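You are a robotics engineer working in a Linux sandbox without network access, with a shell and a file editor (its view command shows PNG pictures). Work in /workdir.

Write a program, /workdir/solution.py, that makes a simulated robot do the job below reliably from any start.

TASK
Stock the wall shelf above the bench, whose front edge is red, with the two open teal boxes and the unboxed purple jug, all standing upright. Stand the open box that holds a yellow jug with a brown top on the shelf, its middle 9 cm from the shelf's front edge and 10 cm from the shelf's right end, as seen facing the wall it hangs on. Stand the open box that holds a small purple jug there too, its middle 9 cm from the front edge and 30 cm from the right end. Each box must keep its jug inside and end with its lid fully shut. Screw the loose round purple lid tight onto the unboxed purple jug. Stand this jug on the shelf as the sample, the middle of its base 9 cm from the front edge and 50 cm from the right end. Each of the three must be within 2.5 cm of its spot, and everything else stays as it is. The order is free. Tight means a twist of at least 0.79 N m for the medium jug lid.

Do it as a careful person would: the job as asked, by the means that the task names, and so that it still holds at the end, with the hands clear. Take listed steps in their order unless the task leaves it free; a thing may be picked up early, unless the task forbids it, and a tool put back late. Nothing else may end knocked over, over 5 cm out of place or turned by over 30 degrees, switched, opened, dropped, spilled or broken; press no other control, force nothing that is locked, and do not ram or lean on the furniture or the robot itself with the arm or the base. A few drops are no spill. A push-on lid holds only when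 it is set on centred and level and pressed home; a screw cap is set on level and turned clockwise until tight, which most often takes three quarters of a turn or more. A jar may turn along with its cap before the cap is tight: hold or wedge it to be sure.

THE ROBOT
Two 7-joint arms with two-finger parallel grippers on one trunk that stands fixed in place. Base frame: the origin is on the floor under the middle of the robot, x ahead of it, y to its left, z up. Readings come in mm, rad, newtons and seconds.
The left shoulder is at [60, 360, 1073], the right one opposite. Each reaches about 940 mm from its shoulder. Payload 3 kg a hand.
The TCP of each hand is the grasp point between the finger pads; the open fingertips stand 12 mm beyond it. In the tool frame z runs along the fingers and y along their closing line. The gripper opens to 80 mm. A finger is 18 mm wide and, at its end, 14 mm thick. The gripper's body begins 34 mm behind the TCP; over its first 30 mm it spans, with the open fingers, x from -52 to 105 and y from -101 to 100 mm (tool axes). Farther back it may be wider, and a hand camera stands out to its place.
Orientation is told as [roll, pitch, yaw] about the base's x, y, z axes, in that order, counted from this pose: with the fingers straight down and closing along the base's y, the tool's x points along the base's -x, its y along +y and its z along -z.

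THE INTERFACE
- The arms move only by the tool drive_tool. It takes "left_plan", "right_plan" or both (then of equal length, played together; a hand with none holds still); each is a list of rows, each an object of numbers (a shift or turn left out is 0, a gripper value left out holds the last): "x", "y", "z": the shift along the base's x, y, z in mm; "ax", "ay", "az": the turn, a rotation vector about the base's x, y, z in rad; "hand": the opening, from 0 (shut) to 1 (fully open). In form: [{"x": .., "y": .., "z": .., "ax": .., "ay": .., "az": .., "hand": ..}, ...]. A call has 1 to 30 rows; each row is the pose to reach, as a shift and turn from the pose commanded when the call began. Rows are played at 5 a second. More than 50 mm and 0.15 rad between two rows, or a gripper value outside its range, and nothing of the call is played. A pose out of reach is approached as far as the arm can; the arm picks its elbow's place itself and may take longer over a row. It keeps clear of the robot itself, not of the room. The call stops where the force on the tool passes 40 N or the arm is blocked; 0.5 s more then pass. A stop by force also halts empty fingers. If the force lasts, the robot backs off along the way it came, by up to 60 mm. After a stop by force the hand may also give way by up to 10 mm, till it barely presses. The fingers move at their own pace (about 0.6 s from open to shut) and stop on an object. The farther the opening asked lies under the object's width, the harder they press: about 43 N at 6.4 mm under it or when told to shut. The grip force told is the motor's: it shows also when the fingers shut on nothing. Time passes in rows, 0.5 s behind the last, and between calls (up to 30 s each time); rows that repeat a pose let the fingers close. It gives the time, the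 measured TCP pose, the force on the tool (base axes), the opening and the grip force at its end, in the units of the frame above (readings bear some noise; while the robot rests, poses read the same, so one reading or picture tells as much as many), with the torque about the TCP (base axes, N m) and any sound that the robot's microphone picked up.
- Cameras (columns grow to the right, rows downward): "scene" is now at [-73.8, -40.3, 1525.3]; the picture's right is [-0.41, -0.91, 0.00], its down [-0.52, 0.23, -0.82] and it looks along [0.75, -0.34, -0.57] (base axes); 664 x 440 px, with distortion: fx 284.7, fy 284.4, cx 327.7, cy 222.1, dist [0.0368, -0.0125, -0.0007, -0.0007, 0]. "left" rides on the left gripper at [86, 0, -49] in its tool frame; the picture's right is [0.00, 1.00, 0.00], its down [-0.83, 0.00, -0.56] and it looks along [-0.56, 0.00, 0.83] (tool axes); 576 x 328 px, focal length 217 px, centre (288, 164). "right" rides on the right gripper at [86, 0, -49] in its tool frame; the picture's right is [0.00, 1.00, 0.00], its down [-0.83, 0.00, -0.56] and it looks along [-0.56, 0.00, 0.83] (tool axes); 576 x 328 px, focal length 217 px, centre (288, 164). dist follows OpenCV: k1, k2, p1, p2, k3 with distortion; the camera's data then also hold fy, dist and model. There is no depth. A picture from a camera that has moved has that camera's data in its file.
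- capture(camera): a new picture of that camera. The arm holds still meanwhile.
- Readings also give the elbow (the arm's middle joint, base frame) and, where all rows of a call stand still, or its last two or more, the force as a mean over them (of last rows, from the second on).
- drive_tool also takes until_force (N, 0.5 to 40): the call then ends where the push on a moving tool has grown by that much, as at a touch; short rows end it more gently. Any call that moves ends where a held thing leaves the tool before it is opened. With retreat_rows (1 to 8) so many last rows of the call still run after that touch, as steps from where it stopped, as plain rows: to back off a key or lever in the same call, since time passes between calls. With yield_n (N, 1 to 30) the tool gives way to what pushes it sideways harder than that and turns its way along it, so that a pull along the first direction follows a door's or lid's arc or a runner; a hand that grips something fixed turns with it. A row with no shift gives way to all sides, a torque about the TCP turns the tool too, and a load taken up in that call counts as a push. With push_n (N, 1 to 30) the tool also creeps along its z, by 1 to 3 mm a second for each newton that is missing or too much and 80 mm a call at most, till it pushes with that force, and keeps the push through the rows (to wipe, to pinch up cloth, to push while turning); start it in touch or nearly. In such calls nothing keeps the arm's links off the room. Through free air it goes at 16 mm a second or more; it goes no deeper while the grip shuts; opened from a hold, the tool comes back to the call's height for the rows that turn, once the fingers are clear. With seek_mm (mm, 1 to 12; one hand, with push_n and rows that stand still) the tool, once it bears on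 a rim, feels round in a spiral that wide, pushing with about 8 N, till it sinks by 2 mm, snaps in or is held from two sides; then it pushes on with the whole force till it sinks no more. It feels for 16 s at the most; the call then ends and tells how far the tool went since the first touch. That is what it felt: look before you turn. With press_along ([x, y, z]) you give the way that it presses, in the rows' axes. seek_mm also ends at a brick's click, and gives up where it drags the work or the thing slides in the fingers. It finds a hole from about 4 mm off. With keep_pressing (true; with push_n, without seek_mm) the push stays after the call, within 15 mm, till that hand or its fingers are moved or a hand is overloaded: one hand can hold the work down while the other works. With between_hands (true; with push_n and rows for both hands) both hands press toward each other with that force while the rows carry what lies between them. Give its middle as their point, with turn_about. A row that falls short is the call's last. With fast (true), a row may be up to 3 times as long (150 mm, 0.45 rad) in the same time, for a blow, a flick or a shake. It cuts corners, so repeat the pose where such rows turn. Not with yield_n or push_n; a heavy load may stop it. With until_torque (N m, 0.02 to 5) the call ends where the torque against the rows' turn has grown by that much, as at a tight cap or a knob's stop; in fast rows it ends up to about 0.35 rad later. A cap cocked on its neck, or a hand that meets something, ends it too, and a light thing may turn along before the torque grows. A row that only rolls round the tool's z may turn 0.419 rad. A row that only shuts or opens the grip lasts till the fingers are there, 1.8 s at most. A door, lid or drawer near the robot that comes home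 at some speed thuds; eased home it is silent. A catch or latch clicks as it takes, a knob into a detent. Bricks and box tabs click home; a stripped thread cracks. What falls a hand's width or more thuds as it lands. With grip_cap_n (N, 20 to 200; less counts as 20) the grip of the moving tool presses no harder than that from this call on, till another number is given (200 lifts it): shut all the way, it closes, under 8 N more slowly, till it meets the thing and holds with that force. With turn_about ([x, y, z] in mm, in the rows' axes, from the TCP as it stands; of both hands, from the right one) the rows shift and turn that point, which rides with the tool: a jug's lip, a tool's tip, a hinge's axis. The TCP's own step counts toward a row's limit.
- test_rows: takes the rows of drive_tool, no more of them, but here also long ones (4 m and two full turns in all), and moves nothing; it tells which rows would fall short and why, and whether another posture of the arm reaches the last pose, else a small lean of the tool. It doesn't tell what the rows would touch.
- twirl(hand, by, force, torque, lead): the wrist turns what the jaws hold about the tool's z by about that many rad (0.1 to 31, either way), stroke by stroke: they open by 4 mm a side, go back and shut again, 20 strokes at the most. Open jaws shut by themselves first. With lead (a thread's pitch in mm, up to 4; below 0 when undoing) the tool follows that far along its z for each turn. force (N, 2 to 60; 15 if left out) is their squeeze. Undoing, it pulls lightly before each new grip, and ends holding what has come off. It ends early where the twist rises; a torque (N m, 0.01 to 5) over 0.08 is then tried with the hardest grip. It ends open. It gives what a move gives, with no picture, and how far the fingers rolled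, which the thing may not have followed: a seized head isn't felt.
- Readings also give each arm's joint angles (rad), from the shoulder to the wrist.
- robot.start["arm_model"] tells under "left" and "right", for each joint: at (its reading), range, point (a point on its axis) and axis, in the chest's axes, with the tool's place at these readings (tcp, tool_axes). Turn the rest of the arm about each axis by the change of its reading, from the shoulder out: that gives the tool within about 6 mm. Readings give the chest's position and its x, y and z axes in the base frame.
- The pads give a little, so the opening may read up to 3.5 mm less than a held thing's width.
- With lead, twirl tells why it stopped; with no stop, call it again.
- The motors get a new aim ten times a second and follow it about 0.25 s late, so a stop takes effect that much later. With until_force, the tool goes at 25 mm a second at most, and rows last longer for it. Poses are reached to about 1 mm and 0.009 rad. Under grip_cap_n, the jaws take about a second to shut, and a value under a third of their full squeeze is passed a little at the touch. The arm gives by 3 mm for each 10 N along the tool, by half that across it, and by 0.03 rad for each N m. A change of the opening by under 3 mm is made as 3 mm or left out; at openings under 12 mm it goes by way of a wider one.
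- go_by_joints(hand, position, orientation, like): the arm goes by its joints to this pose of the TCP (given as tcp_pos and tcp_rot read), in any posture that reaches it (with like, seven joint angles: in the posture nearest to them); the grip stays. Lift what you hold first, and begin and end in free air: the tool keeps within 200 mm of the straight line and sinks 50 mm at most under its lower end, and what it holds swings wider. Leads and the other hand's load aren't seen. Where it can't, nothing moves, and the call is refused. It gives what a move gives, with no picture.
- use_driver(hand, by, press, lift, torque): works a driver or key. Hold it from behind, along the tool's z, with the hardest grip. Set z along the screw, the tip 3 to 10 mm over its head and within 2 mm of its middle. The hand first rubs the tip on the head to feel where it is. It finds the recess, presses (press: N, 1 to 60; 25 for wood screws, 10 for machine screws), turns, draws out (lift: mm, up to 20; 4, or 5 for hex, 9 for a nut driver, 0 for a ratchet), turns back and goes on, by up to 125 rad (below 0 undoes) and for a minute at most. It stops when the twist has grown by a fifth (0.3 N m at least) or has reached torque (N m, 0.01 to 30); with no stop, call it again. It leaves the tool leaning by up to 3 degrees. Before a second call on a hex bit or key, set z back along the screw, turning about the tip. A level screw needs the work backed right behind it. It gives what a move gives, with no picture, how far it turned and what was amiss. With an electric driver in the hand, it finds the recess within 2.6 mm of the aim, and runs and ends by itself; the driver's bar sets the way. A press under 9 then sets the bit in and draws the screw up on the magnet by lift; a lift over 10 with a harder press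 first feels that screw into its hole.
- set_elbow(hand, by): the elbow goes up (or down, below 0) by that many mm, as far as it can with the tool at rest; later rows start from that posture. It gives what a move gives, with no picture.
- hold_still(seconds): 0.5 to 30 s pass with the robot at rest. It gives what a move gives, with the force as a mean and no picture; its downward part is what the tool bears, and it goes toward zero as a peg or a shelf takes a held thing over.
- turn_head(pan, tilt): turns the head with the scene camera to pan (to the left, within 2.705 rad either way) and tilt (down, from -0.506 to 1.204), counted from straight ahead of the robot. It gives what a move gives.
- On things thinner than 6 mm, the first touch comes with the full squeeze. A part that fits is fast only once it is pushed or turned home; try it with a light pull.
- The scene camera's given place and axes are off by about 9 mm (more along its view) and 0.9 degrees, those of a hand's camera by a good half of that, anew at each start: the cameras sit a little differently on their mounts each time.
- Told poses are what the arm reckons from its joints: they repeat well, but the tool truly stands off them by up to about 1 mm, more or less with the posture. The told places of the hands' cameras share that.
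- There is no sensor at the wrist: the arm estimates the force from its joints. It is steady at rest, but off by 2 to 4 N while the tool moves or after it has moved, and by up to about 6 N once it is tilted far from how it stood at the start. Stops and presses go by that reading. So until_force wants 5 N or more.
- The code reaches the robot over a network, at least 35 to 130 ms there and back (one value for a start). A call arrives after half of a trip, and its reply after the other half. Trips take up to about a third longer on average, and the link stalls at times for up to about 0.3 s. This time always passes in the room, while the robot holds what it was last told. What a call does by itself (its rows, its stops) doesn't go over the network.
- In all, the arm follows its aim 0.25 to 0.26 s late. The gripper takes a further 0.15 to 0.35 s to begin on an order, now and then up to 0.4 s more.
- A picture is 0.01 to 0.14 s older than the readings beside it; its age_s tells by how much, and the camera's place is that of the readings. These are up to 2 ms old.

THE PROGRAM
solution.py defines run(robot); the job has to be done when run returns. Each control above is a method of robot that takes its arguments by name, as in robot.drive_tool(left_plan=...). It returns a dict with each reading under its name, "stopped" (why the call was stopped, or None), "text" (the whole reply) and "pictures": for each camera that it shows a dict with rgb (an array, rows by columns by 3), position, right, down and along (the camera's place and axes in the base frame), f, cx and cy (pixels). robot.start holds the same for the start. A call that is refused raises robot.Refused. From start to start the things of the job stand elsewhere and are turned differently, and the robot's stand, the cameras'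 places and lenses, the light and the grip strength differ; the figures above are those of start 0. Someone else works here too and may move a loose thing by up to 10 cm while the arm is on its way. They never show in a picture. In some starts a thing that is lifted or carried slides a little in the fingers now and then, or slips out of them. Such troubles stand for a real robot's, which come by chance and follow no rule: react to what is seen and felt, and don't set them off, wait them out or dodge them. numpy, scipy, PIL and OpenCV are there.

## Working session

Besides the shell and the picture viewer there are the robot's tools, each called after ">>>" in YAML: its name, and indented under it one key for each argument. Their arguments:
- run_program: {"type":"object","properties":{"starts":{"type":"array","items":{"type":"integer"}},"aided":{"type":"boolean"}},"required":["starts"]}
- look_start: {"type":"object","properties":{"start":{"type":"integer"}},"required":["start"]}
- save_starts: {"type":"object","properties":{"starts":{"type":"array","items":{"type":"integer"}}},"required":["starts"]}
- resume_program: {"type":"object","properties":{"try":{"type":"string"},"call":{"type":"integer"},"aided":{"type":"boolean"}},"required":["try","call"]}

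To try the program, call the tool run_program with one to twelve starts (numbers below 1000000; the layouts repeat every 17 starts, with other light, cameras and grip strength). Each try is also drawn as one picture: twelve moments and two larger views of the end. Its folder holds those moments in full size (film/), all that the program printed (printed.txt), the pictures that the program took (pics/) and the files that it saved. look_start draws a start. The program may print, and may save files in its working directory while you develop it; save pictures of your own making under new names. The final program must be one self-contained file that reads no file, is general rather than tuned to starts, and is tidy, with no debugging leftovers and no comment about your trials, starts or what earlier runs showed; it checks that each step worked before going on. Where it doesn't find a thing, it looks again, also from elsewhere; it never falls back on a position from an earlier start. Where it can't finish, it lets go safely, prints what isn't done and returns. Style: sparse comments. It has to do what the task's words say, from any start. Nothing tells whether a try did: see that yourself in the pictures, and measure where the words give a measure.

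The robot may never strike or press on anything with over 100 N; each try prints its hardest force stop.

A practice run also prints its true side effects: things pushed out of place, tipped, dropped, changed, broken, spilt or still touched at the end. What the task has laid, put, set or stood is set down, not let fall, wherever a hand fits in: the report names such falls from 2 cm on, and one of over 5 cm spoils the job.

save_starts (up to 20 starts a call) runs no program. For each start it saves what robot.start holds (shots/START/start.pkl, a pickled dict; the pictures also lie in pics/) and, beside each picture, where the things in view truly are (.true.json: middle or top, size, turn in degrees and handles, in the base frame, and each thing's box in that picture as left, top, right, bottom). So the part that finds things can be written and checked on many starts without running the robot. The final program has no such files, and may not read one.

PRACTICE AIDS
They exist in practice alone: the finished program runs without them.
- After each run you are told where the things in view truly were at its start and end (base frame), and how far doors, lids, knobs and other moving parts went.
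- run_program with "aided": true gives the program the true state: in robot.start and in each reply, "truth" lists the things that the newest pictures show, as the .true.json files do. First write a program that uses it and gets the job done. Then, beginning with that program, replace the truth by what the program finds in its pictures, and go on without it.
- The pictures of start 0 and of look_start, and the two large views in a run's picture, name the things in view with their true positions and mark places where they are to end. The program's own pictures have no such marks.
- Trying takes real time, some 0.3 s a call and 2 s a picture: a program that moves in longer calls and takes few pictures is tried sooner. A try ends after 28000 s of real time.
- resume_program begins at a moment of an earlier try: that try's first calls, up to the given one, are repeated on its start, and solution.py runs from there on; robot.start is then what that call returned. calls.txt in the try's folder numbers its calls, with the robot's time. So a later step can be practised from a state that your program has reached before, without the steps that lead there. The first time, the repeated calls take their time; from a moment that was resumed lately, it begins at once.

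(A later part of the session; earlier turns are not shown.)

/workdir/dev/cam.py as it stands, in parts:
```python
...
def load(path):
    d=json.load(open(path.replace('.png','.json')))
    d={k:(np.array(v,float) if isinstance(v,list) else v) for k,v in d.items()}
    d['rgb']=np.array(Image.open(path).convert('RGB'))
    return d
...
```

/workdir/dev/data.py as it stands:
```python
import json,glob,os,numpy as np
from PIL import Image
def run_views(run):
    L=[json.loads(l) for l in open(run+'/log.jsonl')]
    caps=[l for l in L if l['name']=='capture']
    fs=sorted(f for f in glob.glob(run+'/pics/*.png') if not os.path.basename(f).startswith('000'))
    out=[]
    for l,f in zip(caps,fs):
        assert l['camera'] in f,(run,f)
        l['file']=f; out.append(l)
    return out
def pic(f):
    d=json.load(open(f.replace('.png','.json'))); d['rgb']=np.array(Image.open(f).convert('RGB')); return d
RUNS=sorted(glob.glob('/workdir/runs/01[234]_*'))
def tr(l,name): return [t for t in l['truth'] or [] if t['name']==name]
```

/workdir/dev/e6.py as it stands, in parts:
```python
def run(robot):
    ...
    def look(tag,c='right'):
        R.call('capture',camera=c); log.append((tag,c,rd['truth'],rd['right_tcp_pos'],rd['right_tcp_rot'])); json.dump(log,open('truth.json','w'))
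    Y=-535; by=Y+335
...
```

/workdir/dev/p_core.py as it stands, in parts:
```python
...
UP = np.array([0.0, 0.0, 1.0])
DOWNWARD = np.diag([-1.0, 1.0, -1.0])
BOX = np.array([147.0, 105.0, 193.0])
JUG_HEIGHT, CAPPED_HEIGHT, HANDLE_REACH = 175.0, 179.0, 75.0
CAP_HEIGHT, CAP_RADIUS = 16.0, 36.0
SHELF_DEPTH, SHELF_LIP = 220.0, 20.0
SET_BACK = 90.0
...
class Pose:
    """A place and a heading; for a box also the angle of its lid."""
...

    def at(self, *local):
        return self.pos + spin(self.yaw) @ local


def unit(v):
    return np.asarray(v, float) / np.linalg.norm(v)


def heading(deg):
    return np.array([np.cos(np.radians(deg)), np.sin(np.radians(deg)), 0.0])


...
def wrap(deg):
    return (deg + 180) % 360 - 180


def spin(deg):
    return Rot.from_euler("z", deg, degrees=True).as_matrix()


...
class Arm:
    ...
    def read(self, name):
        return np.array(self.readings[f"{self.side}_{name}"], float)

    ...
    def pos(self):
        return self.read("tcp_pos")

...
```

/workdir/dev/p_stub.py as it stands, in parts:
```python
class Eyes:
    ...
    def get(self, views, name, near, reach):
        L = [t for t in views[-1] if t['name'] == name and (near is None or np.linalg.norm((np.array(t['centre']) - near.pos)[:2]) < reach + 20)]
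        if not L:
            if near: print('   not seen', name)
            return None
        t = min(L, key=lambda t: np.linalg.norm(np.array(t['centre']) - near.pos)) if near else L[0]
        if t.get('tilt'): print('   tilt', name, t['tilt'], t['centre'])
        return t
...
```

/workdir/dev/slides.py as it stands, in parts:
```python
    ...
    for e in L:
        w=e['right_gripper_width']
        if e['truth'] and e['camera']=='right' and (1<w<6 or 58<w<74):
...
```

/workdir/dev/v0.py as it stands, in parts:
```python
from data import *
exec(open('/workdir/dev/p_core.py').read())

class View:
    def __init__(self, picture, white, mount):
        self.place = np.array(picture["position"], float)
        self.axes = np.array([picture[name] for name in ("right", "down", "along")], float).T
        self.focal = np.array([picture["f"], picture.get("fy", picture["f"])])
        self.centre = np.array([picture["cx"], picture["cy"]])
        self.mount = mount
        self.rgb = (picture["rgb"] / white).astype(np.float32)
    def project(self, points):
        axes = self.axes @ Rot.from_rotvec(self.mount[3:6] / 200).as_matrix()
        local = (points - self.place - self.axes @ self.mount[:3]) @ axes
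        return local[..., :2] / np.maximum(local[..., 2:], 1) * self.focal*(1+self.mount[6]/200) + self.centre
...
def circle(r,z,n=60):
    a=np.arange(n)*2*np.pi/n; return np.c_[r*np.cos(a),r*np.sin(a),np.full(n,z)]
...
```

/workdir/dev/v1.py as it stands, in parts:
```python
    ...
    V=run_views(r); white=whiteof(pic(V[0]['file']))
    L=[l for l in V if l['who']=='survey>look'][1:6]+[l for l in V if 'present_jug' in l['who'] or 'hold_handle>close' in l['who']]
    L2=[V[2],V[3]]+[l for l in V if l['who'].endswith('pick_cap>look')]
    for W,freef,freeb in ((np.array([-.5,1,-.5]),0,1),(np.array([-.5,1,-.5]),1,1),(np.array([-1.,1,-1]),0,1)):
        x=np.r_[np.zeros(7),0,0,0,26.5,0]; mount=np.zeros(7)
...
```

```bash
cd /workdir/dev; sed -i 's/self.rgb = (picture\["rgb"\] \/ white).astype(np.float32)/self.rgb = (128*(picture["rgb"] \/ white\/128)**GAMMA).astype(np.float32)/; s/^class View:/GAMMA=2.2\nclass View:/' v0.py; sed -i 's/((np.array(\[-.5,1,-.5\]),0,1),(np.array(\[-.5,1,-.5\]),1,1),(np.array(\[-1.,1,-1\]),0,1))/((np.array([-.5,1,-.5]),0,1),(np.array([-1.,1.3,-1]),0,1))/; s/o\[2\]>5/o[2]>2/' v1.py; python3 v1.py
```

```text
/013_start5 [  0.8   3.  -12.6   0.    0.2   0.2   0.    1.3   1.4  -0.4  27.3   0.7] med 0.12 inl 0.91
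/013_start5 [  0.8   3.5 -12.3   0.5   0.1   0.6   0.    1.3   1.4  -0.3  26.9   0.2] med 0.15 inl 0.86
/013_start6 [ 1.1  4.1  2.9 -1.   1.   1.2  0.   1.1 -0.  -0.4 27.2  0.5] med 0.16 inl 0.82
/013_start6 [ 1.1  4.5  3.6 -0.5  0.9  1.3  0.   1.1 -0.  -0.4 26.8  0.1] med 0.18 inl 0.78
/013_start7 [-0.6  2.4 -5.4 -0.1 -1.  -1.   0.   0.7  1.6  0.4 27.4  0.9] med 0.14 inl 0.94
/013_start7 [-0.5  2.9 -5.   0.5 -1.1 -0.7  0.   0.8  1.6  0.5 27.   0.3] med 0.16 inl 0.88
/013_start8 [ 2.3  0.7 -4.7  0.5 -2.4  0.5 -0.   0.9 -1.  -0.4 26.8  0.3] med 0.14 inl 0.91
/013_start8 [ 2.3  1.3 -4.2  1.  -2.4  0.8 -0.   0.8 -1.  -0.2 26.2 -0.1] med 0.15 inl 0.89
/013_start9 [-2.8 -2.3  2.7  2.4 -1.  -1.4 -0.   0.4  1.3 -0.8 27.5  0.9] med 0.13 inl 0.89
/013_start9 [-2.9 -1.8  3.2  3.  -1.  -0.9 -0.   0.5  1.4 -0.8 26.9  0.3] med 0.20 inl 0.82
014_start10 [ 1.8  1.5 10.1  1.1  1.6 -2.7  0.   1.6  0.2 -0.4 26.8  0.4] med 0.13 inl 0.92
014_start10 [ 2.   1.7 10.4  1.4  1.4 -2.8  0.   1.6  0.2 -0.5 26.5  0.1] med 0.17 inl 0.90
014_start11 [ 7.1 -5.2 -7.7 -0.3 -1.  -0.7  0.   0.1 -0.1 -1.2 27.2  0.8] med 0.20 inl 0.85
014_start11 [ 6.9 -5.1 -7.5 -0.1 -1.  -0.7  0.   0.5  0.1 -1.4 27.1  0.4] med 0.32 inl 0.73
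014_start12 [ 2.5 -3.5 -3.7  2.   0.3  0.9  0.  -1.1  0.5 -0.4 27.2  0.7] med 0.14 inl 0.92
014_start12 [ 2.6 -3.1 -3.6  2.3  0.1  0.8  0.  -1.   0.5 -0.3 26.8  0.3] med 0.18 inl 0.84
014_start13 [-4.1  0.6  2.9 -0.6  1.  -0.4 -0.   1.5 -1.  -1.  27.2  0.7] med 0.16 inl 0.88
014_start13 [-3.6  0.9  2.9 -0.2  0.7 -0.5 -0.   1.6 -1.  -1.1 26.9  0.3] med 0.23 inl 0.80
014_start14 [-2.8 -0.7 -1.8 -0.4  0.1  0.5  0.   0.7  2.1 -1.6 27.1  0.5] med 0.13 inl 0.92
014_start14 [-2.6 -0.2 -1.9  0.1 -0.1  0.5  0.   0.7  2.  -1.5 26.7  0.1] med 0.18 inl 0.87
014_start15 [ 1.4 -3.3 -6.   0.8 -1.5 -0.4 -0.   2.5  0.9 -1.4 27.4  0.9] med 0.18 inl 0.90
014_start15 [ 1.7 -3.  -6.   1.1 -1.7 -0.5 -0.   2.5  0.9 -1.4 27.1  0.5] med 0.20 inl 0.83
```

```bash
cd /workdir/dev; cat > v2.py <<'E'
from data import *
import cv2,sys
def whiteof(p):
    a=p['rgb'].reshape(-1,3)+1.0; a=a[a.sum(1)>150]; return np.median(a/a[:,1:2],0)
def ramp(v,a,b): return np.clip((v-a)/(b-a),0,1)
def maps(p,white):
    rgb=cv2.GaussianBlur((p['rgb']/white).astype(np.float32),(0,0),0.7)
    light=rgb.mean(2)
    r,g,b=np.moveaxis(rgb/(light[...,None]+15),2,0)
    return dict(purple=ramp(np.minimum(r,b+0.02)-g,0.02,0.08),tan=ramp(np.minimum(r-b,2*(g-b)),0.06,0.16)*ramp(r-g,0.45,0.3)*ramp(r-g,-0.02,0.02),teal=ramp(np.minimum(g,b)-r,0.1,0.25),red=ramp(r-np.maximum(g,b),0.35,0.6),dark=ramp(light,45,25))
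rows=[]
for r,ids in ((RUNS[7],(1,2,'pick_cap>close')),(RUNS[15],(0,3,'shut_lid')),(RUNS[10],(1,2,'pick_cap>close')),(RUNS[5],(0,'regrip','shelve_box'))):
    V=run_views(r); row=[]
    for i in ids:
        l=V[i] if isinstance(i,int) else [l for l in V if i in l['who']][0]
        white=whiteof(pic(V[1 if i==1 else 0]['file']))
        m=maps(pic(l['file']),white)
        im=m['purple'][...,None]*[255,0,255]+m['tan'][...,None]*[200,200,0]+m['teal'][...,None]*[0,200,200]+m['red'][...,None]*[255,0,0]+(1-m['dark'][...,None])*40
        im=np.clip(im,0,255).astype(np.uint8); row.append(cv2.resize(im,(576,328)))
    rows.append(np.hstack(row))
Image.fromarray(np.vstack(rows)).save('/tmp/a.png')
E
python3 v2.py
```

```text
(no output)
```

View /tmp/a.png

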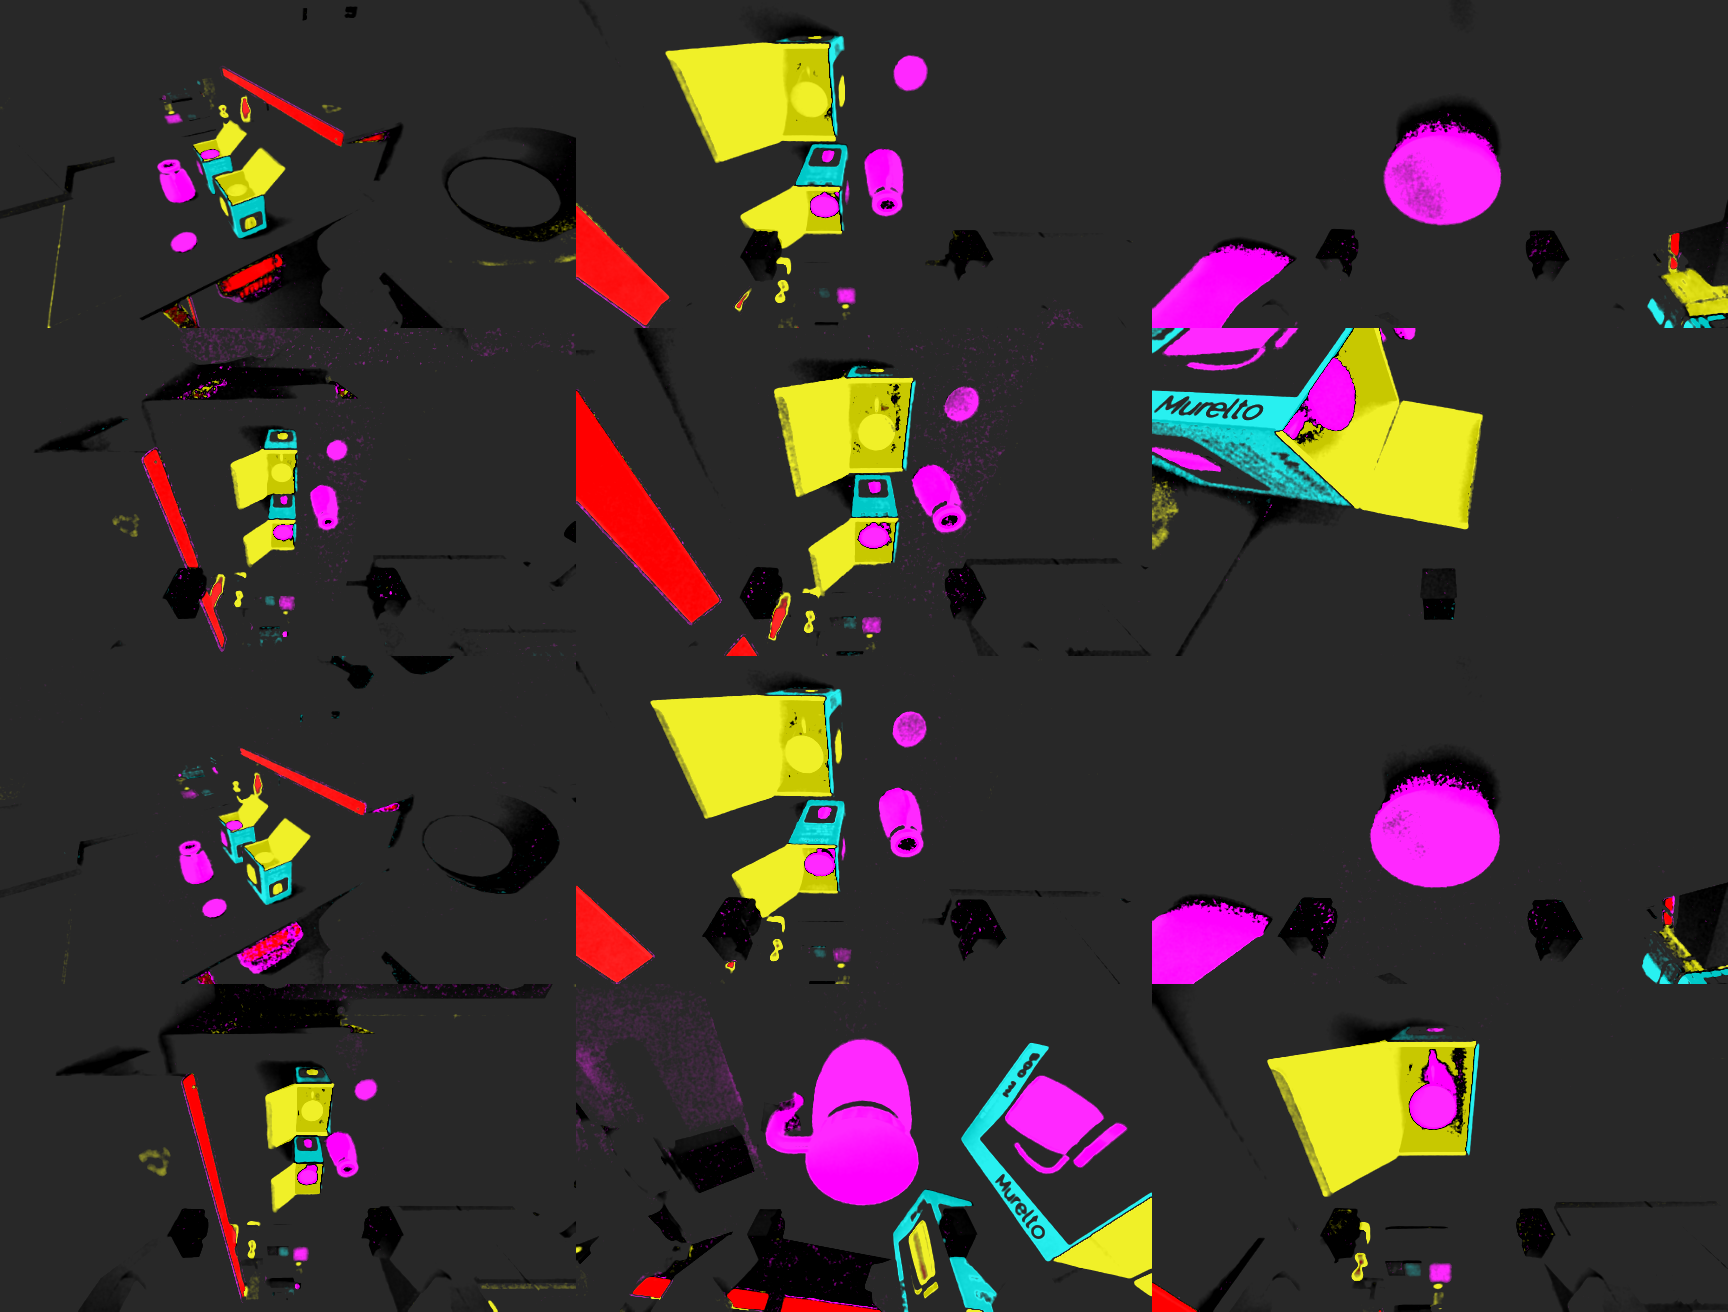

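```bash
cd /workdir/dev; cat > p_eyes.py <<'E'


def ramp(values, zero, one):
    return np.clip((values - zero) / (one - zero), 0, 1)


def ring(radius, height=0.0, count=12):
    return np.array([radius * heading(angle) + UP * height for angle in np.arange(count) * 360 / count])


def line(start, end, count=12):
    return np.linspace(start, end, count)


class View:
    """A picture with its colour maps; mount corrects the told place (mm) and axes (deg) of its camera."""

    def __init__(self, picture, white, mount):
        self.picture, self.mount = picture, mount
        self.place = np.array(picture["position"], float)
        self.axes = np.array([picture[name] for name in ("right", "down", "along")], float).T
        self.rgb = cv2.GaussianBlur((picture["rgb"] / white).astype(np.float32), (0, 0), 0.7)
        light = self.rgb.mean(axis=2)
        r, g, b = np.moveaxis(self.rgb, 2, 0) / (light + 15)
        self.maps = {
            "purple": ramp(np.minimum(r, b + 0.02) - g, 0.02, 0.08),
            "vivid": ramp((np.minimum(r, b) - g) * (light + 15), 5, 18),
            "tan": ramp(np.minimum(r - b, 2 * (g - b)), 0.06, 0.16) * ramp(r - g, 0.45, 0.3) * ramp(r - g, -0.02, 0.02),
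            "teal": ramp(np.minimum(g, b) - r, 0.1, 0.25),
            "red": ramp(r - np.maximum(g, b), 0.35, 0.6)}
        self.maps["coloured"] = np.max(list(self.maps.values()), axis=0)

    def project(self, points):
        lens, axes = self.picture, self.axes @ Rot.from_rotvec(np.radians(self.mount[3:])).as_matrix()
        local = (points - self.place - self.axes @ self.mount[:3]) @ axes
        flat = local[..., :2] / np.maximum(local[..., 2:], 1)
        if "dist" in lens:
            square = np.minimum((flat ** 2).sum(axis=-1, keepdims=True), 2)
            flat = flat * (1 + lens["dist"][0] * square + lens["dist"][1] * square ** 2)
        return flat * [lens["f"], lens.get("fy", lens["f"])] + [lens["cx"] - 0.5, lens["cy"] - 0.5]

    def sample(self, colour, points):
        column, row = np.moveaxis(self.project(points), -1, 0)
        return map_coordinates(self.maps[colour], [row, column], order=0)

    def eye(self, pose):
        return (self.place - pose.pos) @ spin(pose.yaw)

    def trace(self, shape, pose, reach):
        """Where the edges of a shape lie in the picture: pixels, normals, and which are in view and were found."""
        edges = [np.broadcast_arrays(*edge) for edge in shape(pose.lid, self.eye(pose))[1]]
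        points, tangents, sides, colours = [np.vstack(part) for part in zip(*edges)]
        pixels, ahead, aside = [self.project(pose.place(points + 0.1 * shift)) for shift in (0, tangents, sides)]
        normals = (ahead - pixels)[:, ::-1] * [1, -1]
        normals *= np.sign(((aside - pixels) * normals).sum(axis=1, keepdims=True))
        normals /= np.linalg.norm(normals, axis=1, keepdims=True) + 1e-9
        steps = np.arange(-reach - 1, reach + 1.1, 0.25)
        lines = (pixels[:, None] + steps[:, None] * normals[:, None]).astype(np.float32)
        profiles = cv2.remap(self.rgb, lines, None, cv2.INTER_LINEAR, borderMode=cv2.BORDER_REPLICATE)
        rise = np.einsum("nsc,nc->ns", profiles[:, 8:] - profiles[:, :-8], colours)
        steps, peak = steps[4:-4], rise.argmax(axis=1)
        crest = np.maximum(rise - 0.7 * rise.max(axis=1, keepdims=True), 0) * (np.abs(steps - steps[peak, None]) < 2)
        offsets = crest @ steps / (crest.sum(axis=1) + 1e-9)
        shown = colours.any(axis=1) & ((pixels > 2) & (pixels < np.array(self.rgb.shape[1::-1]) - 3)).all(axis=1)
        return pixels + offsets[:, None] * normals, normals, shown, shown & (rise.max(axis=1) > 2.5)


# A shape gives, for a lid angle and a viewpoint in its own frame, its marks (colour, weight, points)
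# and its edges (points, tangent, a side, the mix of red, green and blue that rises toward that side).
PURPLE, TAN, TEAL, RED, LIGHT = np.array([[0.5, -1, 0.5], [0.5, 0, -0.5], [-0.7, 0.35, 0.35], [0.5, -0.25, -0.25], [0.1, 0.1, 0.1]])
ALONG, OUT = np.eye(3)[:2]


def open_jug(lid, eye):
    spokes = ring(1, count=60)
    marks = [("vivid", 0.8, ring(30, JUG_HEIGHT, 16)), ("vivid", -0.8, ring(20, JUG_HEIGHT)),
             ("purple", 0.2, ring(42, 80, 8))]
    return marks, [(MOUTH_RADIUS * spokes + UP * JUG_HEIGHT, np.cross(spokes, UP), spokes, PURPLE)]


def round_lid(lid, eye):
    spokes = ring(1, count=60)
    far = spokes @ eye < CAP_RADIUS + 15
    marks = [("purple", 0.7, ring(31)), ("purple", 0.3, ring(12, count=4)), ("coloured", -1, 43 * spokes[far][::3])]
    return marks, [(CAP_RADIUS * spokes, np.cross(spokes, UP), -spokes, PURPLE * far[:, None])]


def carton(lid, eye):
    x, y = BOX[:2] / 2
    hinge, out = -y * OUT, np.array([0, np.cos(np.radians(lid)), np.sin(np.radians(lid))])
    inside = (eye - hinge) @ np.cross(out, ALONG) > 0
    colour, mix = ("tan", TAN) if inside else ("teal", TEAL)

    def on_lid(across, radius):
        return hinge + across * ALONG + radius * out

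    marks = [(colour, 0.2, line(on_lid(8 - x, 92), on_lid(x - 8, 92), 5)),
             ("coloured", -0.2, line(on_lid(-x, 122), on_lid(x, 122), 5))]
    edges = [(line([8 - x, y - 3, 0], [x - 8, y - 3, 0], 24), ALONG, OUT, TEAL * (lid > 30))]
    for end in (-1, 1):
        marks += [(colour, 0.2, line(on_lid(end * (x - 7), 15), on_lid(end * (x - 7), 90), 4)),
                  ("coloured", -0.2, line(on_lid(end * (x + 8), 25), on_lid(end * (x + 8), 95), 4))]
        edges += [(line(on_lid(end * x, 10), on_lid(end * x, 95)), out, -end * ALONG, mix),
                  (line([end * x, 8 - y, 0], [end * x, y - 8, 0]), OUT, -end * ALONG, TAN * (lid > 30))]
    marks += [("tan", 0.2 * (lid > 30), line([12 - x, -20, 0], [x - 12, -20, 0], 5)),
              ("teal", 0.2, line([8 - x, y - 1, -3], [x - 8, y - 1, -3], 6)),
              ("tan", -0.3, line([8 - x, y + 6, 0], [x - 8, y + 6, 0], 5))]
    return marks, edges


def red_edge(lid, eye):
    def strip(start, end, height, count, out=4):
        return line([start, out, height], [end, out, height], count)

    marks = [("red", 0.7, strip(15, SHELF_LENGTH - 15, -4, 14)), ("red", 0.3, strip(15, 60, -4, 3)),
             ("red", -0.4, strip(-60, -20, -4, 3))]
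    marks += [("red", -0.5, strip(15, SHELF_LENGTH - 15, height, 6)) for height in (-70, 62)]
    edges = [(strip(10, SHELF_LENGTH - 10, SHELF_LIP, 40, 0), ALONG, OUT - UP, RED),
             (strip(10, SHELF_LENGTH - 10, -28, 40), ALONG, UP, RED),
             (line([0, 4, -22], [0, 4, 14]), UP, ALONG, RED)]
    return marks, edges


def misses(shape, views, traces, pose, bias=0.0):
    """How far, in pixels, the shape's edges lie from the traced ones; colour bleeds across an edge by bias."""
    for view, (pixels, normals, _, found) in zip(views, traces):
        points = np.vstack([edge[0] for edge in shape(pose.lid, view.eye(pose))[1]])
        yield (((view.project(pose.place(points)) - pixels) * normals).sum(axis=1) - bias)[found]


def fit(shape, views, pose, free, slack=1.2):
    """Fits those of x, y, z, yaw, lid and bias that are free; gives the pose and the share of its edges that agree."""
    state = np.r_[pose.pos, pose.yaw, pose.lid, 0.0]
    spread = np.array([20, 20, 20, 10, 10, 1.5])[free]

    def errors(change, traces):
        moved = state.copy()
        moved[free] += change
        return np.concatenate([*misses(shape, views, traces, Pose(moved[:3], *moved[3:5]), moved[5]), change / spread])

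    for reach in (7, 4, 3, 3):
        traces = [view.trace(shape, pose, reach + slack) for view in views]
        result = least_squares(errors, np.zeros(len(free)), args=(traces,), loss="cauchy", f_scale=slack * reach / 6)
        state[free] += result.x
        pose = Pose(state[:3], *state[3:5])
    shown, count = sum(trace[2].sum() for trace in traces), sum(len(trace[2]) for trace in traces)
    return pose, (np.abs(result.fun[:-len(free)]) < slack).sum() / max(shown, 0.35 * count)


def candidates(shape, views, guess, reach, step, heights=(0,), turns=(0,), lids=(0,)):
    """The best few poses on a grid round a guess, by the colours under the shape's marks."""
    span = np.arange(-(reach // step), reach // step + 1) * step
    grid = np.stack(np.meshgrid(span, span, [0]), -1).reshape(-1, 3) + guess.pos
    scores, poses = [], []
    for height, turn, lid in product(heights, turns, lids):
        pose = Pose(UP * height, guess.yaw + turn, guess.lid + lid)
        scores.append(sum(weight * view.sample(colour, grid[:, None] + pose.place(points)).mean(axis=1)
                          for view in views for colour, weight, points in shape(pose.lid, view.eye(guess))[0]))
        poses.append(pose)
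    best, scores = np.argmax(scores, axis=0), np.max(scores, axis=0) / len(views)
    for _ in range(4):
        at = scores.argmax()
        if scores[at] < 0.25:
            return
        pose = poses[best[at]]
        yield Pose(grid[at] + pose.pos, pose.yaw, pose.lid), scores[at]
        scores[np.linalg.norm(grid - grid[at], axis=1) < 40] = 0
E
python3 - <<'E'
import re
s=open('/workdir/dev/p_core.py').read()
s=s.replace("import cv2\n","from itertools import product\n\nimport cv2\n")
s=s.replace("""    def at(self, *local):
        return self.pos + spin(self.yaw) @ local
""","""    def place(self, points):
        return self.pos + points @ spin(self.yaw).T

    def at(self, *point):
        return self.place(np.array(point))
""")
s=s.replace("JUG_HEIGHT, CAPPED_HEIGHT, HANDLE_REACH = 175.0, 179.0, 75.0","JUG_HEIGHT, CAPPED_HEIGHT, MOUTH_RADIUS, HANDLE_REACH = 175.0, 179.0, 27.4, 75.0")
s=s.replace("SHELF_DEPTH, SHELF_LIP = 220.0, 20.0","SHELF_LENGTH, SHELF_DEPTH, SHELF_LIP = 840.0, 220.0, 20.0")
s=s.replace("""    return Rot.from_euler("z", deg, degrees=True).as_matrix()""","""    return np.array([heading(deg), heading(deg + 90), UP]).T""")
open('/workdir/dev/p_core.py','w').write(s)
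E
cat > t0.py <<'E'
from data import *
import pickle,time
exec(open('/workdir/dev/p_core.py').read()+open('/workdir/dev/p_eyes.py').read())
def whiteof(p):
    a=p['rgb'].reshape(-1,3)+1.0; a=a[a.sum(1)>150]; return np.median(a/a[:,1:2],0)
def jugtruth(l):
    t=tr(l,'medium vacuum jug')
    if t:
        t=t[0]; J=np.array(t['centre'])-16*heading(t['yaw']); J[2]=t['foot_top_z'][0]; return Pose(J,t['yaw'])
def captruth(l):
    t=tr(l,'medium jug lid')
    if t: return Pose(np.array(t[0]['centre'])+UP*8)
def boxtruth(l):
    out=[]
    for t in tr(l,'small jug box'):
        B=Pose(np.array(t['centre'])+UP*96.5,wrap(t['yaw']+180),None)
        for d in tr(l,'small jug box lid'):
            if np.linalg.norm(np.array(d['centre'])-B.pos)<120: B.lid=d['now']
        out.append(B)
    return out
def shelftruth(V):
    s=[t for l in V for t in tr(l,'display shelf')][0]['top']; return Pose([s[0]-420,s[1]+110,s[2]])
def overlay(view,shape,pose,scale=2):
    im=cv2.resize(np.ascontiguousarray(view.picture['rgb']),None,fx=scale,fy=scale,interpolation=cv2.INTER_CUBIC)
    px,n,sh,fo=view.trace(shape,pose,4)
    P=view.project(pose.place(np.vstack([e[0] for e in shape(pose.lid,view.eye(pose))[1]])))
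    for p,q,s,f in zip(P,px,sh,fo):
        if s: cv2.circle(im,tuple(((p+.5)*scale).astype(int).tolist()),1,(0,255,0),-1)
        if f: cv2.circle(im,tuple(((q+.5)*scale).astype(int).tolist()),1,(255,255,0),-1)
    return im
if __name__=='__main__':
  M={}
  for r in RUNS:
    V=run_views(r); white=whiteof(pic(V[0]['file'])); mount=np.zeros(6)
    L=[l for l in V if l['who']=='survey>look'][:6]+[V[2]]+[l for l in V if 'present_jug' in l['who']][:2]+[l for l in V if l['who'].endswith('pick_cap>look')][:1]
    views=[];traces=[];J=[];s=''
    for l in L:
        j=jugtruth(l)
        if not j: continue
        v=View(pic(l['file']),white,mount)
        for p,sc in candidates(open_jug,[v],Pose(j.pos+[20,-30,0]),90,3,heights=(-24,-12,0,12,24)):
            q,sup=fit(open_jug,[v],p,[0,1,2,5]); s+=' %.2f/%.2f'%(sc,sup)
            if sup>0.7: views.append(v); traces.append(v.trace(open_jug,q,3)); J.append(j)
            break
    def res(x):
        mount[:]=x[4:]
        return np.concatenate([next(misses(open_jug,[v],[t],Pose(j.pos+x[:3]),x[3])) for v,t,j in zip(views,traces,J)]+[x[4:]/[20,20,20,2,2,2]])
    x=least_squares(res,np.zeros(10)).x; o=least_squares(res,x,loss='cauchy',f_scale=0.4)
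    print(r[-11:],o.x.round(1),'%.2f'%np.median(abs(o.fun)),s); M[r]=o.x
  pickle.dump(M,open('/workdir/dev/mounts.pkl','wb'))
E
time python3 t0.py
```

```text
/012_start0 [-0.8  1.6 -1.1  1.3 -2.6 -5.4 -3.6  0.2  0.1 -0.5] 0.12  0.91/1.00 0.95/1.00 0.95/1.00 0.91/1.00 1.00/1.00 0.95/1.00 0.96/1.00 0.94/1.00 0.90/1.00
/012_start2 [  0.4  -1.6  -1.4   1.3   3.1  -2.8 -11.5   0.1   0.1  -0.6] 0.15  0.89/1.00 0.94/1.00 0.95/1.00 0.93/1.00 1.00/1.00 0.87/1.00 0.93/1.00 0.96/1.00 0.92/0.97
/013_start1 [ 1.3 -0.1 -0.6  1.3  3.9 -1.1  9.6 -0.3 -0.2 -0.6] 0.15  0.92/1.00 0.93/1.00 0.94/1.00 0.89/1.00 0.98/1.00 0.92/1.00 0.95/1.00 0.95/1.00 0.80/1.00
/013_start3 [-0.1  1.3 -1.3  1.1 -7.3 -2.8 -2.3  0.4 -0.4  0.1] 0.18  0.96/1.00 0.95/1.00 0.95/1.00 0.94/1.00 0.98/1.00 0.98/1.00 0.98/1.00 0.97/1.00 0.92/1.00
/013_start4 [ 0.8  0.8 -0.8  1.1  4.3  2.2  0.2 -0.6 -0.4 -0.1] 0.12  0.90/1.00 0.94/1.00 0.95/1.00 0.91/1.00 0.96/1.00 0.99/1.00 0.95/1.00 0.77/1.00 0.76/1.00
/013_start5 [  1.    1.2  -0.3   1.5   1.    2.5 -12.3  -0.1   0.    0. ] 0.16  0.91/1.00 0.95/1.00 0.96/1.00 0.90/1.00 0.98/1.00 0.91/1.00 0.92/1.00 0.84/1.00 0.80/1.00
/013_start6 [ 1.1 -0.  -0.6  0.8  1.   4.6  1.5 -0.2  0.3  0.3] 0.19  0.92/1.00 0.92/1.00 0.95/1.00 0.93/1.00 0.95/1.00 0.85/1.00 0.93/1.00 0.99/1.00 1.00/1.00
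/013_start7 [ 0.5  1.6  0.3  1.9 -0.6  2.  -5.  -0.1 -0.3 -0.4] 0.18  0.87/1.00 0.95/1.00 0.95/1.00 0.94/1.00 0.98/1.00 0.96/1.00 0.84/1.00 0.98/1.00 0.95/1.00
/013_start8 [ 0.8 -0.9 -0.5  1.3  2.2  0.1 -5.5 -0.  -0.7  0.1] 0.15  0.97/1.00 0.95/1.00 0.95/1.00 0.92/1.00 0.95/1.00 0.99/1.00 1.00/1.00 0.95/1.00 0.92/1.00
/013_start9 [ 0.1  1.1 -0.6  1.7 -2.6 -2.5  2.3  0.6 -0.3 -0.4] 0.17  0.94/1.00 0.93/1.00 0.95/1.00 0.91/1.00 0.99/1.00 0.83/1.00 0.96/1.00 0.98/1.00 0.98/1.00
014_start10 [ 1.6  0.2 -0.5  1.5  1.6  1.1  9.8  0.2  0.5 -0.8] 0.13  0.98/1.00 0.95/1.00 0.95/1.00 0.93/1.00 0.95/1.00 0.97/1.00 1.00/1.00 0.97/1.00 0.95/1.00 0.97/1.00
014_start11 [-0.2 -0.3 -1.   1.8  7.1 -5.4 -8.  -0.2 -0.3 -0.2] 0.15  0.84/1.00 0.96/1.00 0.98/1.00 0.92/1.00 0.99/1.00 0.96/1.00 0.92/1.00 0.97/1.00 0.96/1.00 0.97/1.00
014_start12 [-1.2  0.3 -0.3  1.7  2.5 -3.8 -3.8  0.5  0.1  0.3] 0.17  0.91/1.00 0.95/1.00 0.95/1.00 0.93/1.00 1.00/1.00 0.90/1.00 0.96/1.00 0.95/1.00 0.91/1.00 1.00/1.00
014_start13 [ 1.2 -1.1 -0.9  1.6 -4.3  0.3  2.7 -0.3  0.4 -0.1] 0.15  0.94/1.00 0.96/1.00 0.95/1.00 0.93/1.00 0.95/1.00 0.99/1.00 0.96/1.00 0.98/1.00 0.93/1.00 1.00/1.00
014_start14 [ 0.5  2.1 -1.6  1.3 -3.1 -0.9 -1.9 -0.2  0.1  0.1] 0.13  0.99/1.00 0.95/1.00 0.97/1.00 0.93/1.00 0.98/1.00 0.92/1.00 0.99/1.00 0.94/1.00 0.92/1.00 1.00/1.00
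014_start15 [ 2.1  0.7 -1.   1.8  1.4 -3.4 -6.3  0.1 -0.4 -0.1] 0.19  0.91/1.00 0.98/1.00 0.96/1.00 0.92/1.00 1.00/1.00 0.97/1.00 0.93/1.00 0.96/1.00 0.96/1.00 0.98/1.00
014_start16 [-1.3  0.6 -0.9  1.3  3.4  0.5  0.1 -0.   0.3 -0. ] 0.14  0.90/1.00 0.95/1.00 0.95/1.00 0.91/1.00 0.99/1.00 0.96/1.00 0.87/1.00 0.81/1.00 0.80/1.00 0.87/0.97
014_start17 [ -0.5  -2.   -1.8   1.3  -2.   -1.1 -11.3  -0.1   0.    0.1] 0.12  0.88/1.00 0.95/1.00 0.95/1.00 0.91/1.00 0.99/1.00 0.97/1.00 0.91/1.00 0.93/1.00 0.95/1.00 0.99/1.00
/014_start3 [-0.   1.1 -0.7  1.2 -7.9 -2.9 -2.3  0.3 -0.2  0. ] 0.19  0.96/1.00 0.95/1.00 0.95/1.00 0.93/1.00 0.99/1.00 0.96/1.00 0.95/1.00 0.95/1.00 0.91/1.00 1.00/1.00
/014_start4 [ 0.9  0.8 -1.1  1.2  4.2  1.7  0.7 -0.7 -0.4 -0.2] 0.12  0.90/1.00 0.95/1.00 0.97/1.00 0.91/1.00 0.97/1.00 0.99/1.00 0.95/1.00 0.91/1.00 1.00/1.00 0.55/0.45
real	0m39.211s
user	0m38.899s
sys	0m0.293s
```

```bash
cd /workdir/dev; cat > t1.py <<'E'
from t0 import *
import sys,collections
M=pickle.load(open('mounts.pkl','rb'))
rng=np.random.default_rng(0)
def report(R):
    for k,v in R.items():
        v=np.array(v); print('%-28s n%3d mean'%(k,len(v)),v.mean(0).round(1),'sd',v.std(0).round(1),'min',v.min(0).round(2),'max',v.max(0).round(1))
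np.set_printoptions(linewidth=250,suppress=True)
if __name__=='__main__':
  R=collections.defaultdict(list)
  for r in RUNS:
    V=run_views(r); white=whiteof(pic(V[0]['file'])); mount=M[r][4:]; off=M[r][:3]
    for i,l in enumerate(V):
        w=l['who']; kind=None
        if i in(2,3): kind='over%d'%i
        elif 'pick_cap>close' in w: kind='pick'
        elif 'regrip' in w: kind='regrip'
        elif 'shelve_jug>close' in w: kind='sjug'
        elif 'hold_handle>close' in w: kind='hand'
        elif w.endswith('shelve_jug>look') and l['right_gripper_width']>78: kind='onshelf'
        c=captruth(l)
        if not kind or not c: continue
        v=View(pic(l['file']),white,mount)
        T=Pose(c.pos+off)
        rot=Rot.from_euler("xyz",l['right_tcp_rot']).as_matrix()@DOWNWARD
        cs=list(candidates(round_lid,[v],Pose(T.pos+np.r_[rng.uniform(-3,3,2),rng.uniform(-1,1)]),*((12,1.5) if kind=='hand' else (120,4))))
        if not cs: print('none',l['file']); continue
        p,sc=cs[0]
        for name,free in (('xyb',[0,1,5]),('xyzb',[0,1,2,5]),('xyz',[0,1,2])):
            p.pos[2]=T.pos[2]
            q,sup=fit(round_lid,[v],p,free)
            e=(q.pos-T.pos); a=unit(np.r_[(T.pos-v.place)[:2],0])
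            if np.linalg.norm(e)>8 or sup<0.7: print('bad',kind,name,l['file'][-30:],e.round(1),sc,sup); continue
            R[kind+' '+name].append([e@a,e@np.cross(UP,a),e[2],sc,sup])
  report(dict(sorted(R.items())))
E
python3 t1.py
```

```text
bad hand xyb /012_start0/pics/064_right.png [0.8 0.6 0. ] 0.81840616 0.5476190476190477
bad hand xyzb /012_start0/pics/064_right.png [-2.7 -0.7 -2.5] 0.81840616 0.5952380952380952
bad hand xyz /012_start0/pics/064_right.png [1.1 0.7 0.3] 0.81840616 0.5238095238095238
bad regrip xyzb /012_start0/pics/093_right.png [ -5.8   7.5 -13.5] 0.9632027 0.975609756097561
bad regrip xyzb /012_start2/pics/101_right.png [ -5.    6.9 -13.1] 0.9800809 0.975609756097561
bad hand xyb /013_start1/pics/062_right.png [0.3 0.6 0. ] 0.9285714 0.6666666666666666
bad hand xyzb /013_start1/pics/062_right.png [-2.2 -0.1 -2. ] 0.9285714 0.6060606060606061
bad hand xyz /013_start1/pics/062_right.png [ 0.2  0.6 -0.1] 0.9285714 0.6666666666666666
bad regrip xyzb /013_start1/pics/093_right.png [-2.7  3.5 -7.5] 0.9480534 1.0
bad hand xyb /013_start5/pics/061_right.png [1.  0.3 0. ] 1.0 0.47619047619047616
bad hand xyzb /013_start5/pics/061_right.png [-3.6 -1.3 -4.4] 1.0 0.5
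bad hand xyz /013_start5/pics/061_right.png [-0.3 -0.2 -1.3] 1.0 0.47619047619047616
bad regrip xyzb /013_start5/pics/090_right.png [-4.2  3.9 -9.3] 0.9646687 0.9523809523809523
bad hand xyb /013_start6/pics/070_right.png [-1.6 -0.6  0. ] 0.92917436 0.42857142857142855
bad hand xyzb /013_start6/pics/070_right.png [-6.8 -2.3 -4.8] 0.92917436 0.0
bad hand xyz /013_start6/pics/070_right.png [1.3 0.3 2.4] 0.92917436 0.38095238095238093
bad hand xyb /013_start7/pics/062_right.png [0.6 0.5 0. ] 0.9435597 0.6190476190476191
bad hand xyzb /013_start7/pics/062_right.png [-5.8 -2.  -6.1] 0.9435597 0.21951219512195122
bad hand xyz /013_start7/pics/062_right.png [ 0.1  0.3 -0.5] 0.9435597 0.6428571428571429
bad regrip xyzb /013_start7/pics/091_right.png [-3.7  3.8 -9.2] 0.96947426 0.9523809523809523
bad hand xyb /013_start8/pics/065_right.png [ 1.  -0.3  0. ] 0.9902881 0.5952380952380952
bad hand xyzb /013_start8/pics/065_right.png [-13.6  -5.4 -14.3] 0.9902881 0.0
bad hand xyz /013_start8/pics/065_right.png [ 0.4 -0.4 -0.4] 0.9902881 0.5952380952380952
bad regrip xyzb /013_start8/pics/106_right.png [ -4.4   5.6 -11.1] 0.9871371 1.0
bad hand xyb /013_start9/pics/064_right.png [0.5 0.7 0. ] 0.8832723 0.6666666666666666
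bad hand xyzb /013_start9/pics/064_right.png [ 0.2  0.6 -0.3] 0.8832723 0.6904761904761905
bad hand xyz /013_start9/pics/064_right.png [-0.2  0.4 -0.8] 0.8832723 0.6666666666666666
bad regrip xyzb /013_start9/pics/095_right.png [ -5.    5.5 -10.7] 0.993182 1.0
bad regrip xyzb 014_start10/pics/094_right.png [-17.2  15.4 -32.9] 0.9865352 0.1282051282051282
bad pick xyzb 014_start11/pics/052_right.png [ 3.1  5.5 -7.9] 0.901059 0.9512195121951219
bad hand xyb 014_start11/pics/064_right.png [2.3 0.5 0. ] 0.79240376 0.5476190476190477
bad hand xyzb 014_start11/pics/064_right.png [-40.5  -8.3 -34.4] 0.79240376 0.05263157894736842
bad hand xyz 014_start11/pics/064_right.png [-0.4 -0.1 -1.9] 0.79240376 0.5
bad hand xyb 014_start11/pics/068_right.png [2.5 0.7 0. ] 0.8240304 0.6904761904761905
bad hand xyzb 014_start11/pics/068_right.png [-33.5  -9.  -30.1] 0.8240304 0.0
bad hand xyz 014_start11/pics/068_right.png [-0.9 -0.2 -2.5] 0.8240304 0.6904761904761905
bad regrip xyzb 014_start11/pics/099_right.png [ -4.8   6.4 -11.4] 0.95737016 1.0
bad hand xyb 014_start12/pics/066_right.png [0.9 0.2 0. ] 0.80161667 0.5714285714285714
bad hand xyzb 014_start12/pics/066_right.png [-17.5  -6.  -15.7] 0.80161667 0.0
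bad hand xyz 014_start12/pics/066_right.png [-0.3 -0.2 -1.1] 0.80161667 0.5714285714285714
bad regrip xyzb 014_start12/pics/095_right.png [ -9.9  12.3 -21.7] 0.98329896 0.125
bad pick xyzb 014_start13/pics/056_right.png [  2.9   6.3 -10.8] 0.9534373 0.975609756097561
bad hand xyb 014_start13/pics/068_right.png [0.7 1.  0. ] 0.852735 0.5238095238095238
bad hand xyzb 014_start13/pics/068_right.png [ 0.   0.6 -0.8] 0.852735 0.5238095238095238
bad hand xyz 014_start13/pics/068_right.png [-0.6  0.3 -1.4] 0.852735 0.5238095238095238
bad regrip xyzb 014_start13/pics/097_right.png [-3.7  2.9 -7.7] 0.9690041 0.9512195121951219
bad hand xyb 014_start14/pics/068_right.png [ 7.5 -1.2  0. ] 0.7890959 0.3181818181818182
bad hand xyzb 014_start14/pics/068_right.png [-11.2 -10.   -9.7] 0.7890959 0.5
bad hand xyz 014_start14/pics/068_right.png [ 9.2 -0.4  1.9] 0.7890959 0.25
bad regrip xyzb 014_start14/pics/098_right.png [-3.8  3.8 -8.3] 0.9651183 0.9523809523809523
bad hand xyb 014_start15/pics/068_right.png [1.1 0.4 0. ] 0.84955007 0.35714285714285715
bad hand xyzb 014_start15/pics/068_right.png [-35.6 -10.3 -28.6] 0.84955007 0.02564102564102564
bad hand xyz 014_start15/pics/068_right.png [-0.8 -0.2 -1. ] 0.84955007 0.30952380952380953
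bad regrip xyzb 014_start15/pics/099_right.png [ -5.7   7.2 -13.3] 0.96054983 0.975609756097561
bad hand xyb 014_start16/pics/071_right.png [ 0.6 -0.6  0. ] 0.82285655 0.5714285714285714
bad hand xyzb 014_start16/pics/071_right.png [ -8.   -3.1 -14.5] 0.82285655 0.12195121951219512
bad hand xyz 014_start16/pics/071_right.png [ 9.4 -1.8  3.9] 0.82285655 0.2727272727272727
bad regrip xyzb 014_start16/pics/100_right.png [-3.3  3.7 -8.9] 0.95209235 0.9523809523809523
bad pick xyzb 014_start17/pics/058_right.png [ 2.6  4.7 -7.7] 0.9861337 1.0
bad hand xyb 014_start17/pics/070_right.png [2.  1.5 0. ] 1.0 0.5476190476190477
bad hand xyzb 014_start17/pics/070_right.png [-1.2  0.1 -3. ] 1.0 0.6666666666666666
bad hand xyz 014_start17/pics/070_right.png [ 0.2  0.7 -1.7] 1.0 0.6190476190476191
bad regrip xyzb 014_start17/pics/101_right.png [-4.   4.1 -9.9] 0.9955379 0.975609756097561
bad hand xyb /014_start3/pics/068_right.png [1.3 0.3 0. ] 0.7468114 0.5476190476190477
bad hand xyzb /014_start3/pics/068_right.png [-10.   -5.2 -11. ] 0.7468114 0.0
bad hand xyz /014_start3/pics/068_right.png [5.9 0.4 1. ] 0.7468114 0.2727272727272727
bad regrip xyzb /014_start3/pics/097_right.png [-3.8  3.1 -7.7] 0.9710715 0.9523809523809523
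bad hand xyb /014_start4/pics/072_right.png [ 7.  -0.8  0. ] 0.98575896 0.16279069767441862
bad hand xyzb /014_start4/pics/072_right.png [ 7.8 -0.6  1.7] 0.98575896 0.16279069767441862
bad hand xyz /014_start4/pics/072_right.png [ 8.1 -0.1  2.1] 0.98575896 0.13953488372093023
bad regrip xyzb /014_start4/pics/103_right.png [-3.8  4.1 -8.7] 0.9831597 1.0
hand xyb                     n  2 mean [0.2 0.1 0.  0.9 0.7] sd [0.1 0.1 0.  0.1 0. ] min [0.07 0.04 0.   0.87 0.74] max [0.4 0.3 0.  1.  0.8]
hand xyz                     n  2 mean [ 0.8  0.1 -0.4  0.9  0.8] sd [0.5 0.1 0.6 0.1 0. ] min [ 0.22  0.04 -0.95  0.87  0.74] max [1.3 0.2 0.2 1.  0.8]
hand xyzb                    n  2 mean [ 2.8 -0.  -2.2  0.9  0.7] sd [0.4 0.1 0.4 0.1 0. ] min [ 2.39 -0.11 -2.54  0.87  0.71] max [ 3.2  0.1 -1.8  1.   0.7]
onshelf xyb                  n 18 mean [-0.3 -0.2  0.   1.   0.8] sd [0.7 0.4 0.  0.  0. ] min [-1.35 -0.88  0.    0.95  0.75] max [1.  1.  0.  1.  0.9]
onshelf xyz                  n 18 mean [ 0.4 -0.2 -3.7  1.   0.8] sd [0.7 0.4 1.2 0.  0. ] min [-0.87 -0.89 -5.47  0.95  0.73] max [ 1.6  0.9 -0.2  1.   0.9]
onshelf xyzb                 n 18 mean [ 0.3 -0.2 -3.6  1.   0.8] sd [0.6 0.4 1.4 0.  0. ] min [-0.97 -0.87 -5.92  0.95  0.73] max [1.5 0.9 0.3 1.  0.9]
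pick xyb                     n 20 mean [-0.2  0.1  0.   1.   1. ] sd [0.4 0.2 0.  0.  0. ] min [-0.81 -0.26  0.    0.9   0.88] max [0.4 0.5 0.  1.  1. ]
pick xyz                     n 20 mean [ 1.3  0.1 -2.   1.   1. ] sd [0.7 0.2 0.9 0.  0. ] min [-0.15 -0.24 -3.82  0.9   0.9 ] max [2.5 0.4 1.  1.  1. ]
pick xyzb                    n 17 mean [ 3.3  0.1 -5.2  1.   1. ] sd [0.8 0.2 1.1 0.  0. ] min [ 1.74 -0.28 -6.41  0.92  0.95] max [ 4.8  0.7 -2.1  1.   1. ]
regrip xyb                   n 37 mean [-0.6  0.3  0.   0.9  1. ] sd [0.5 0.4 0.  0.  0.1] min [-1.44 -0.48  0.    0.84  0.83] max [0.3 1.  0.  1.  1. ]
regrip xyz                   n 37 mean [ 1.1  0.3 -2.4  0.9  1. ] sd [0.8 0.4 1.2 0.  0. ] min [-0.49 -0.52 -4.69  0.84  0.86] max [3.1 1.1 1.2 1.  1. ]
regrip xyzb                  n 20 mean [ 1.5  0.2 -3.1  0.9  1. ] sd [0.7 0.4 1.1 0.  0. ] min [ 0.02 -0.51 -5.73  0.84  0.93] max [ 2.8  1.  -0.3  1.   1. ]
sjug xyb                     n 23 mean [-0.1 -0.1  0.   1.   0.8] sd [0.6 0.3 0.  0.  0. ] min [-1.8  -0.66  0.    0.91  0.75] max [0.9 0.3 0.  1.  0.9]
sjug xyz                     n 23 mean [ 0.4 -0.  -3.2  1.   0.8] sd [0.7 0.3 1.1 0.  0. ] min [-1.82 -0.7  -4.55  0.91  0.77] max [1.6 0.4 0.1 1.  0.9]
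sjug xyzb                    n 23 mean [ 0.5 -0.  -3.5  1.   0.8] sd [0.7 0.3 1.3 0.  0. ] min [-1.87 -0.7  -5.    0.91  0.78] max [1.7 0.4 0.3 1.  0.9]
```

```bash
cd /workdir/dev; cat > t2.py <<'E'
from t1 import *
for r in RUNS:
    V=run_views(r); s=''
    L=[json.loads(l) for l in open(r+'/log.jsonl')]
    for l in V:
        c=captruth(l)
        if c and 60<l['right_gripper_width']<78 and ('pick_cap>look' in l['who'] or 'seat_cap>look' in l['who']):
            rot=Rot.from_euler("xyz",l['right_tcp_rot']).as_matrix()@DOWNWARD
            s+=' %s'%((c.pos-M[r][:3]*-1-l['right_tcp_pos'])@rot).round(0).astype(int)
    s+=' |'
    for i,l in enumerate(L):
        if l['name']=='capture' and 'regrip' in l['who']:
            k=max(j for j in range(i) if L[j]['who'].endswith('screw_cap>drive'))
            s+=' %.1f(%d)'%(captruth(l).pos[2]+M[r][2]-L[k]['right_tcp_pos'][2],captruth(l).pos[2]-820)
    print(r[-11:],s)
E
python3 t2.py
```

```text
/012_start0  [-1  1 -2] | 2.1(181) 2.5(179)
/012_start2  [ 1 -1 -1] | 0.7(181) 2.3(179)
/013_start1  [-1 -1 -2] | 2.6(181) 3.2(179)
/013_start3  [-1  1  0] |
/013_start4  [-1 -1 -1] |
/013_start5  [-2  0 -2] | 1.8(180) 3.2(179)
/013_start6  [-1 -2 -1] | 1.5(181) 1.8(179)
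/013_start7  [-1  1 -3] | 1.9(180) 3.8(179)
/013_start8  [ 0 -1 -1] | -0.0(183) 2.1(180) 3.7(179)
/013_start9  [ 0  0 -1] | -3.4(181) 1.5(179)
014_start10  [-1 -1 -3] [ 2  1 -2] | 2.2(181) 2.7(179)
014_start11  [ 0  1 -2] [ 0 -2 -2] | 2.6(181) 2.3(179)
014_start12  [ 0  1 -2] [-1  0 -2] | 2.8(181) 3.0(179)
014_start13  [ 2 -1 -2] [ 2  1 -2] | 2.2(181) 1.4(179)
014_start14  [-2  0 -1] [ 1 -1 -1] | 1.5(181) 1.7(179)
014_start15  [-3 -1 -2] [ 0  0 -2] | 2.0(181) 1.8(179)
014_start16  [ 0  2 -1] [-1 -1 -2] | 2.4(181) 1.9(179)
014_start17  [ 2  0 -1] [0 0 2] | -1.4(181) 1.4(179)
/014_start3  [-1  1 -2] [ 1 -1 -2] | 2.2(181) 2.8(179)
/014_start4  [-4 -1  5] [-2  1  4] | -4.8(181) 2.0(179)
```

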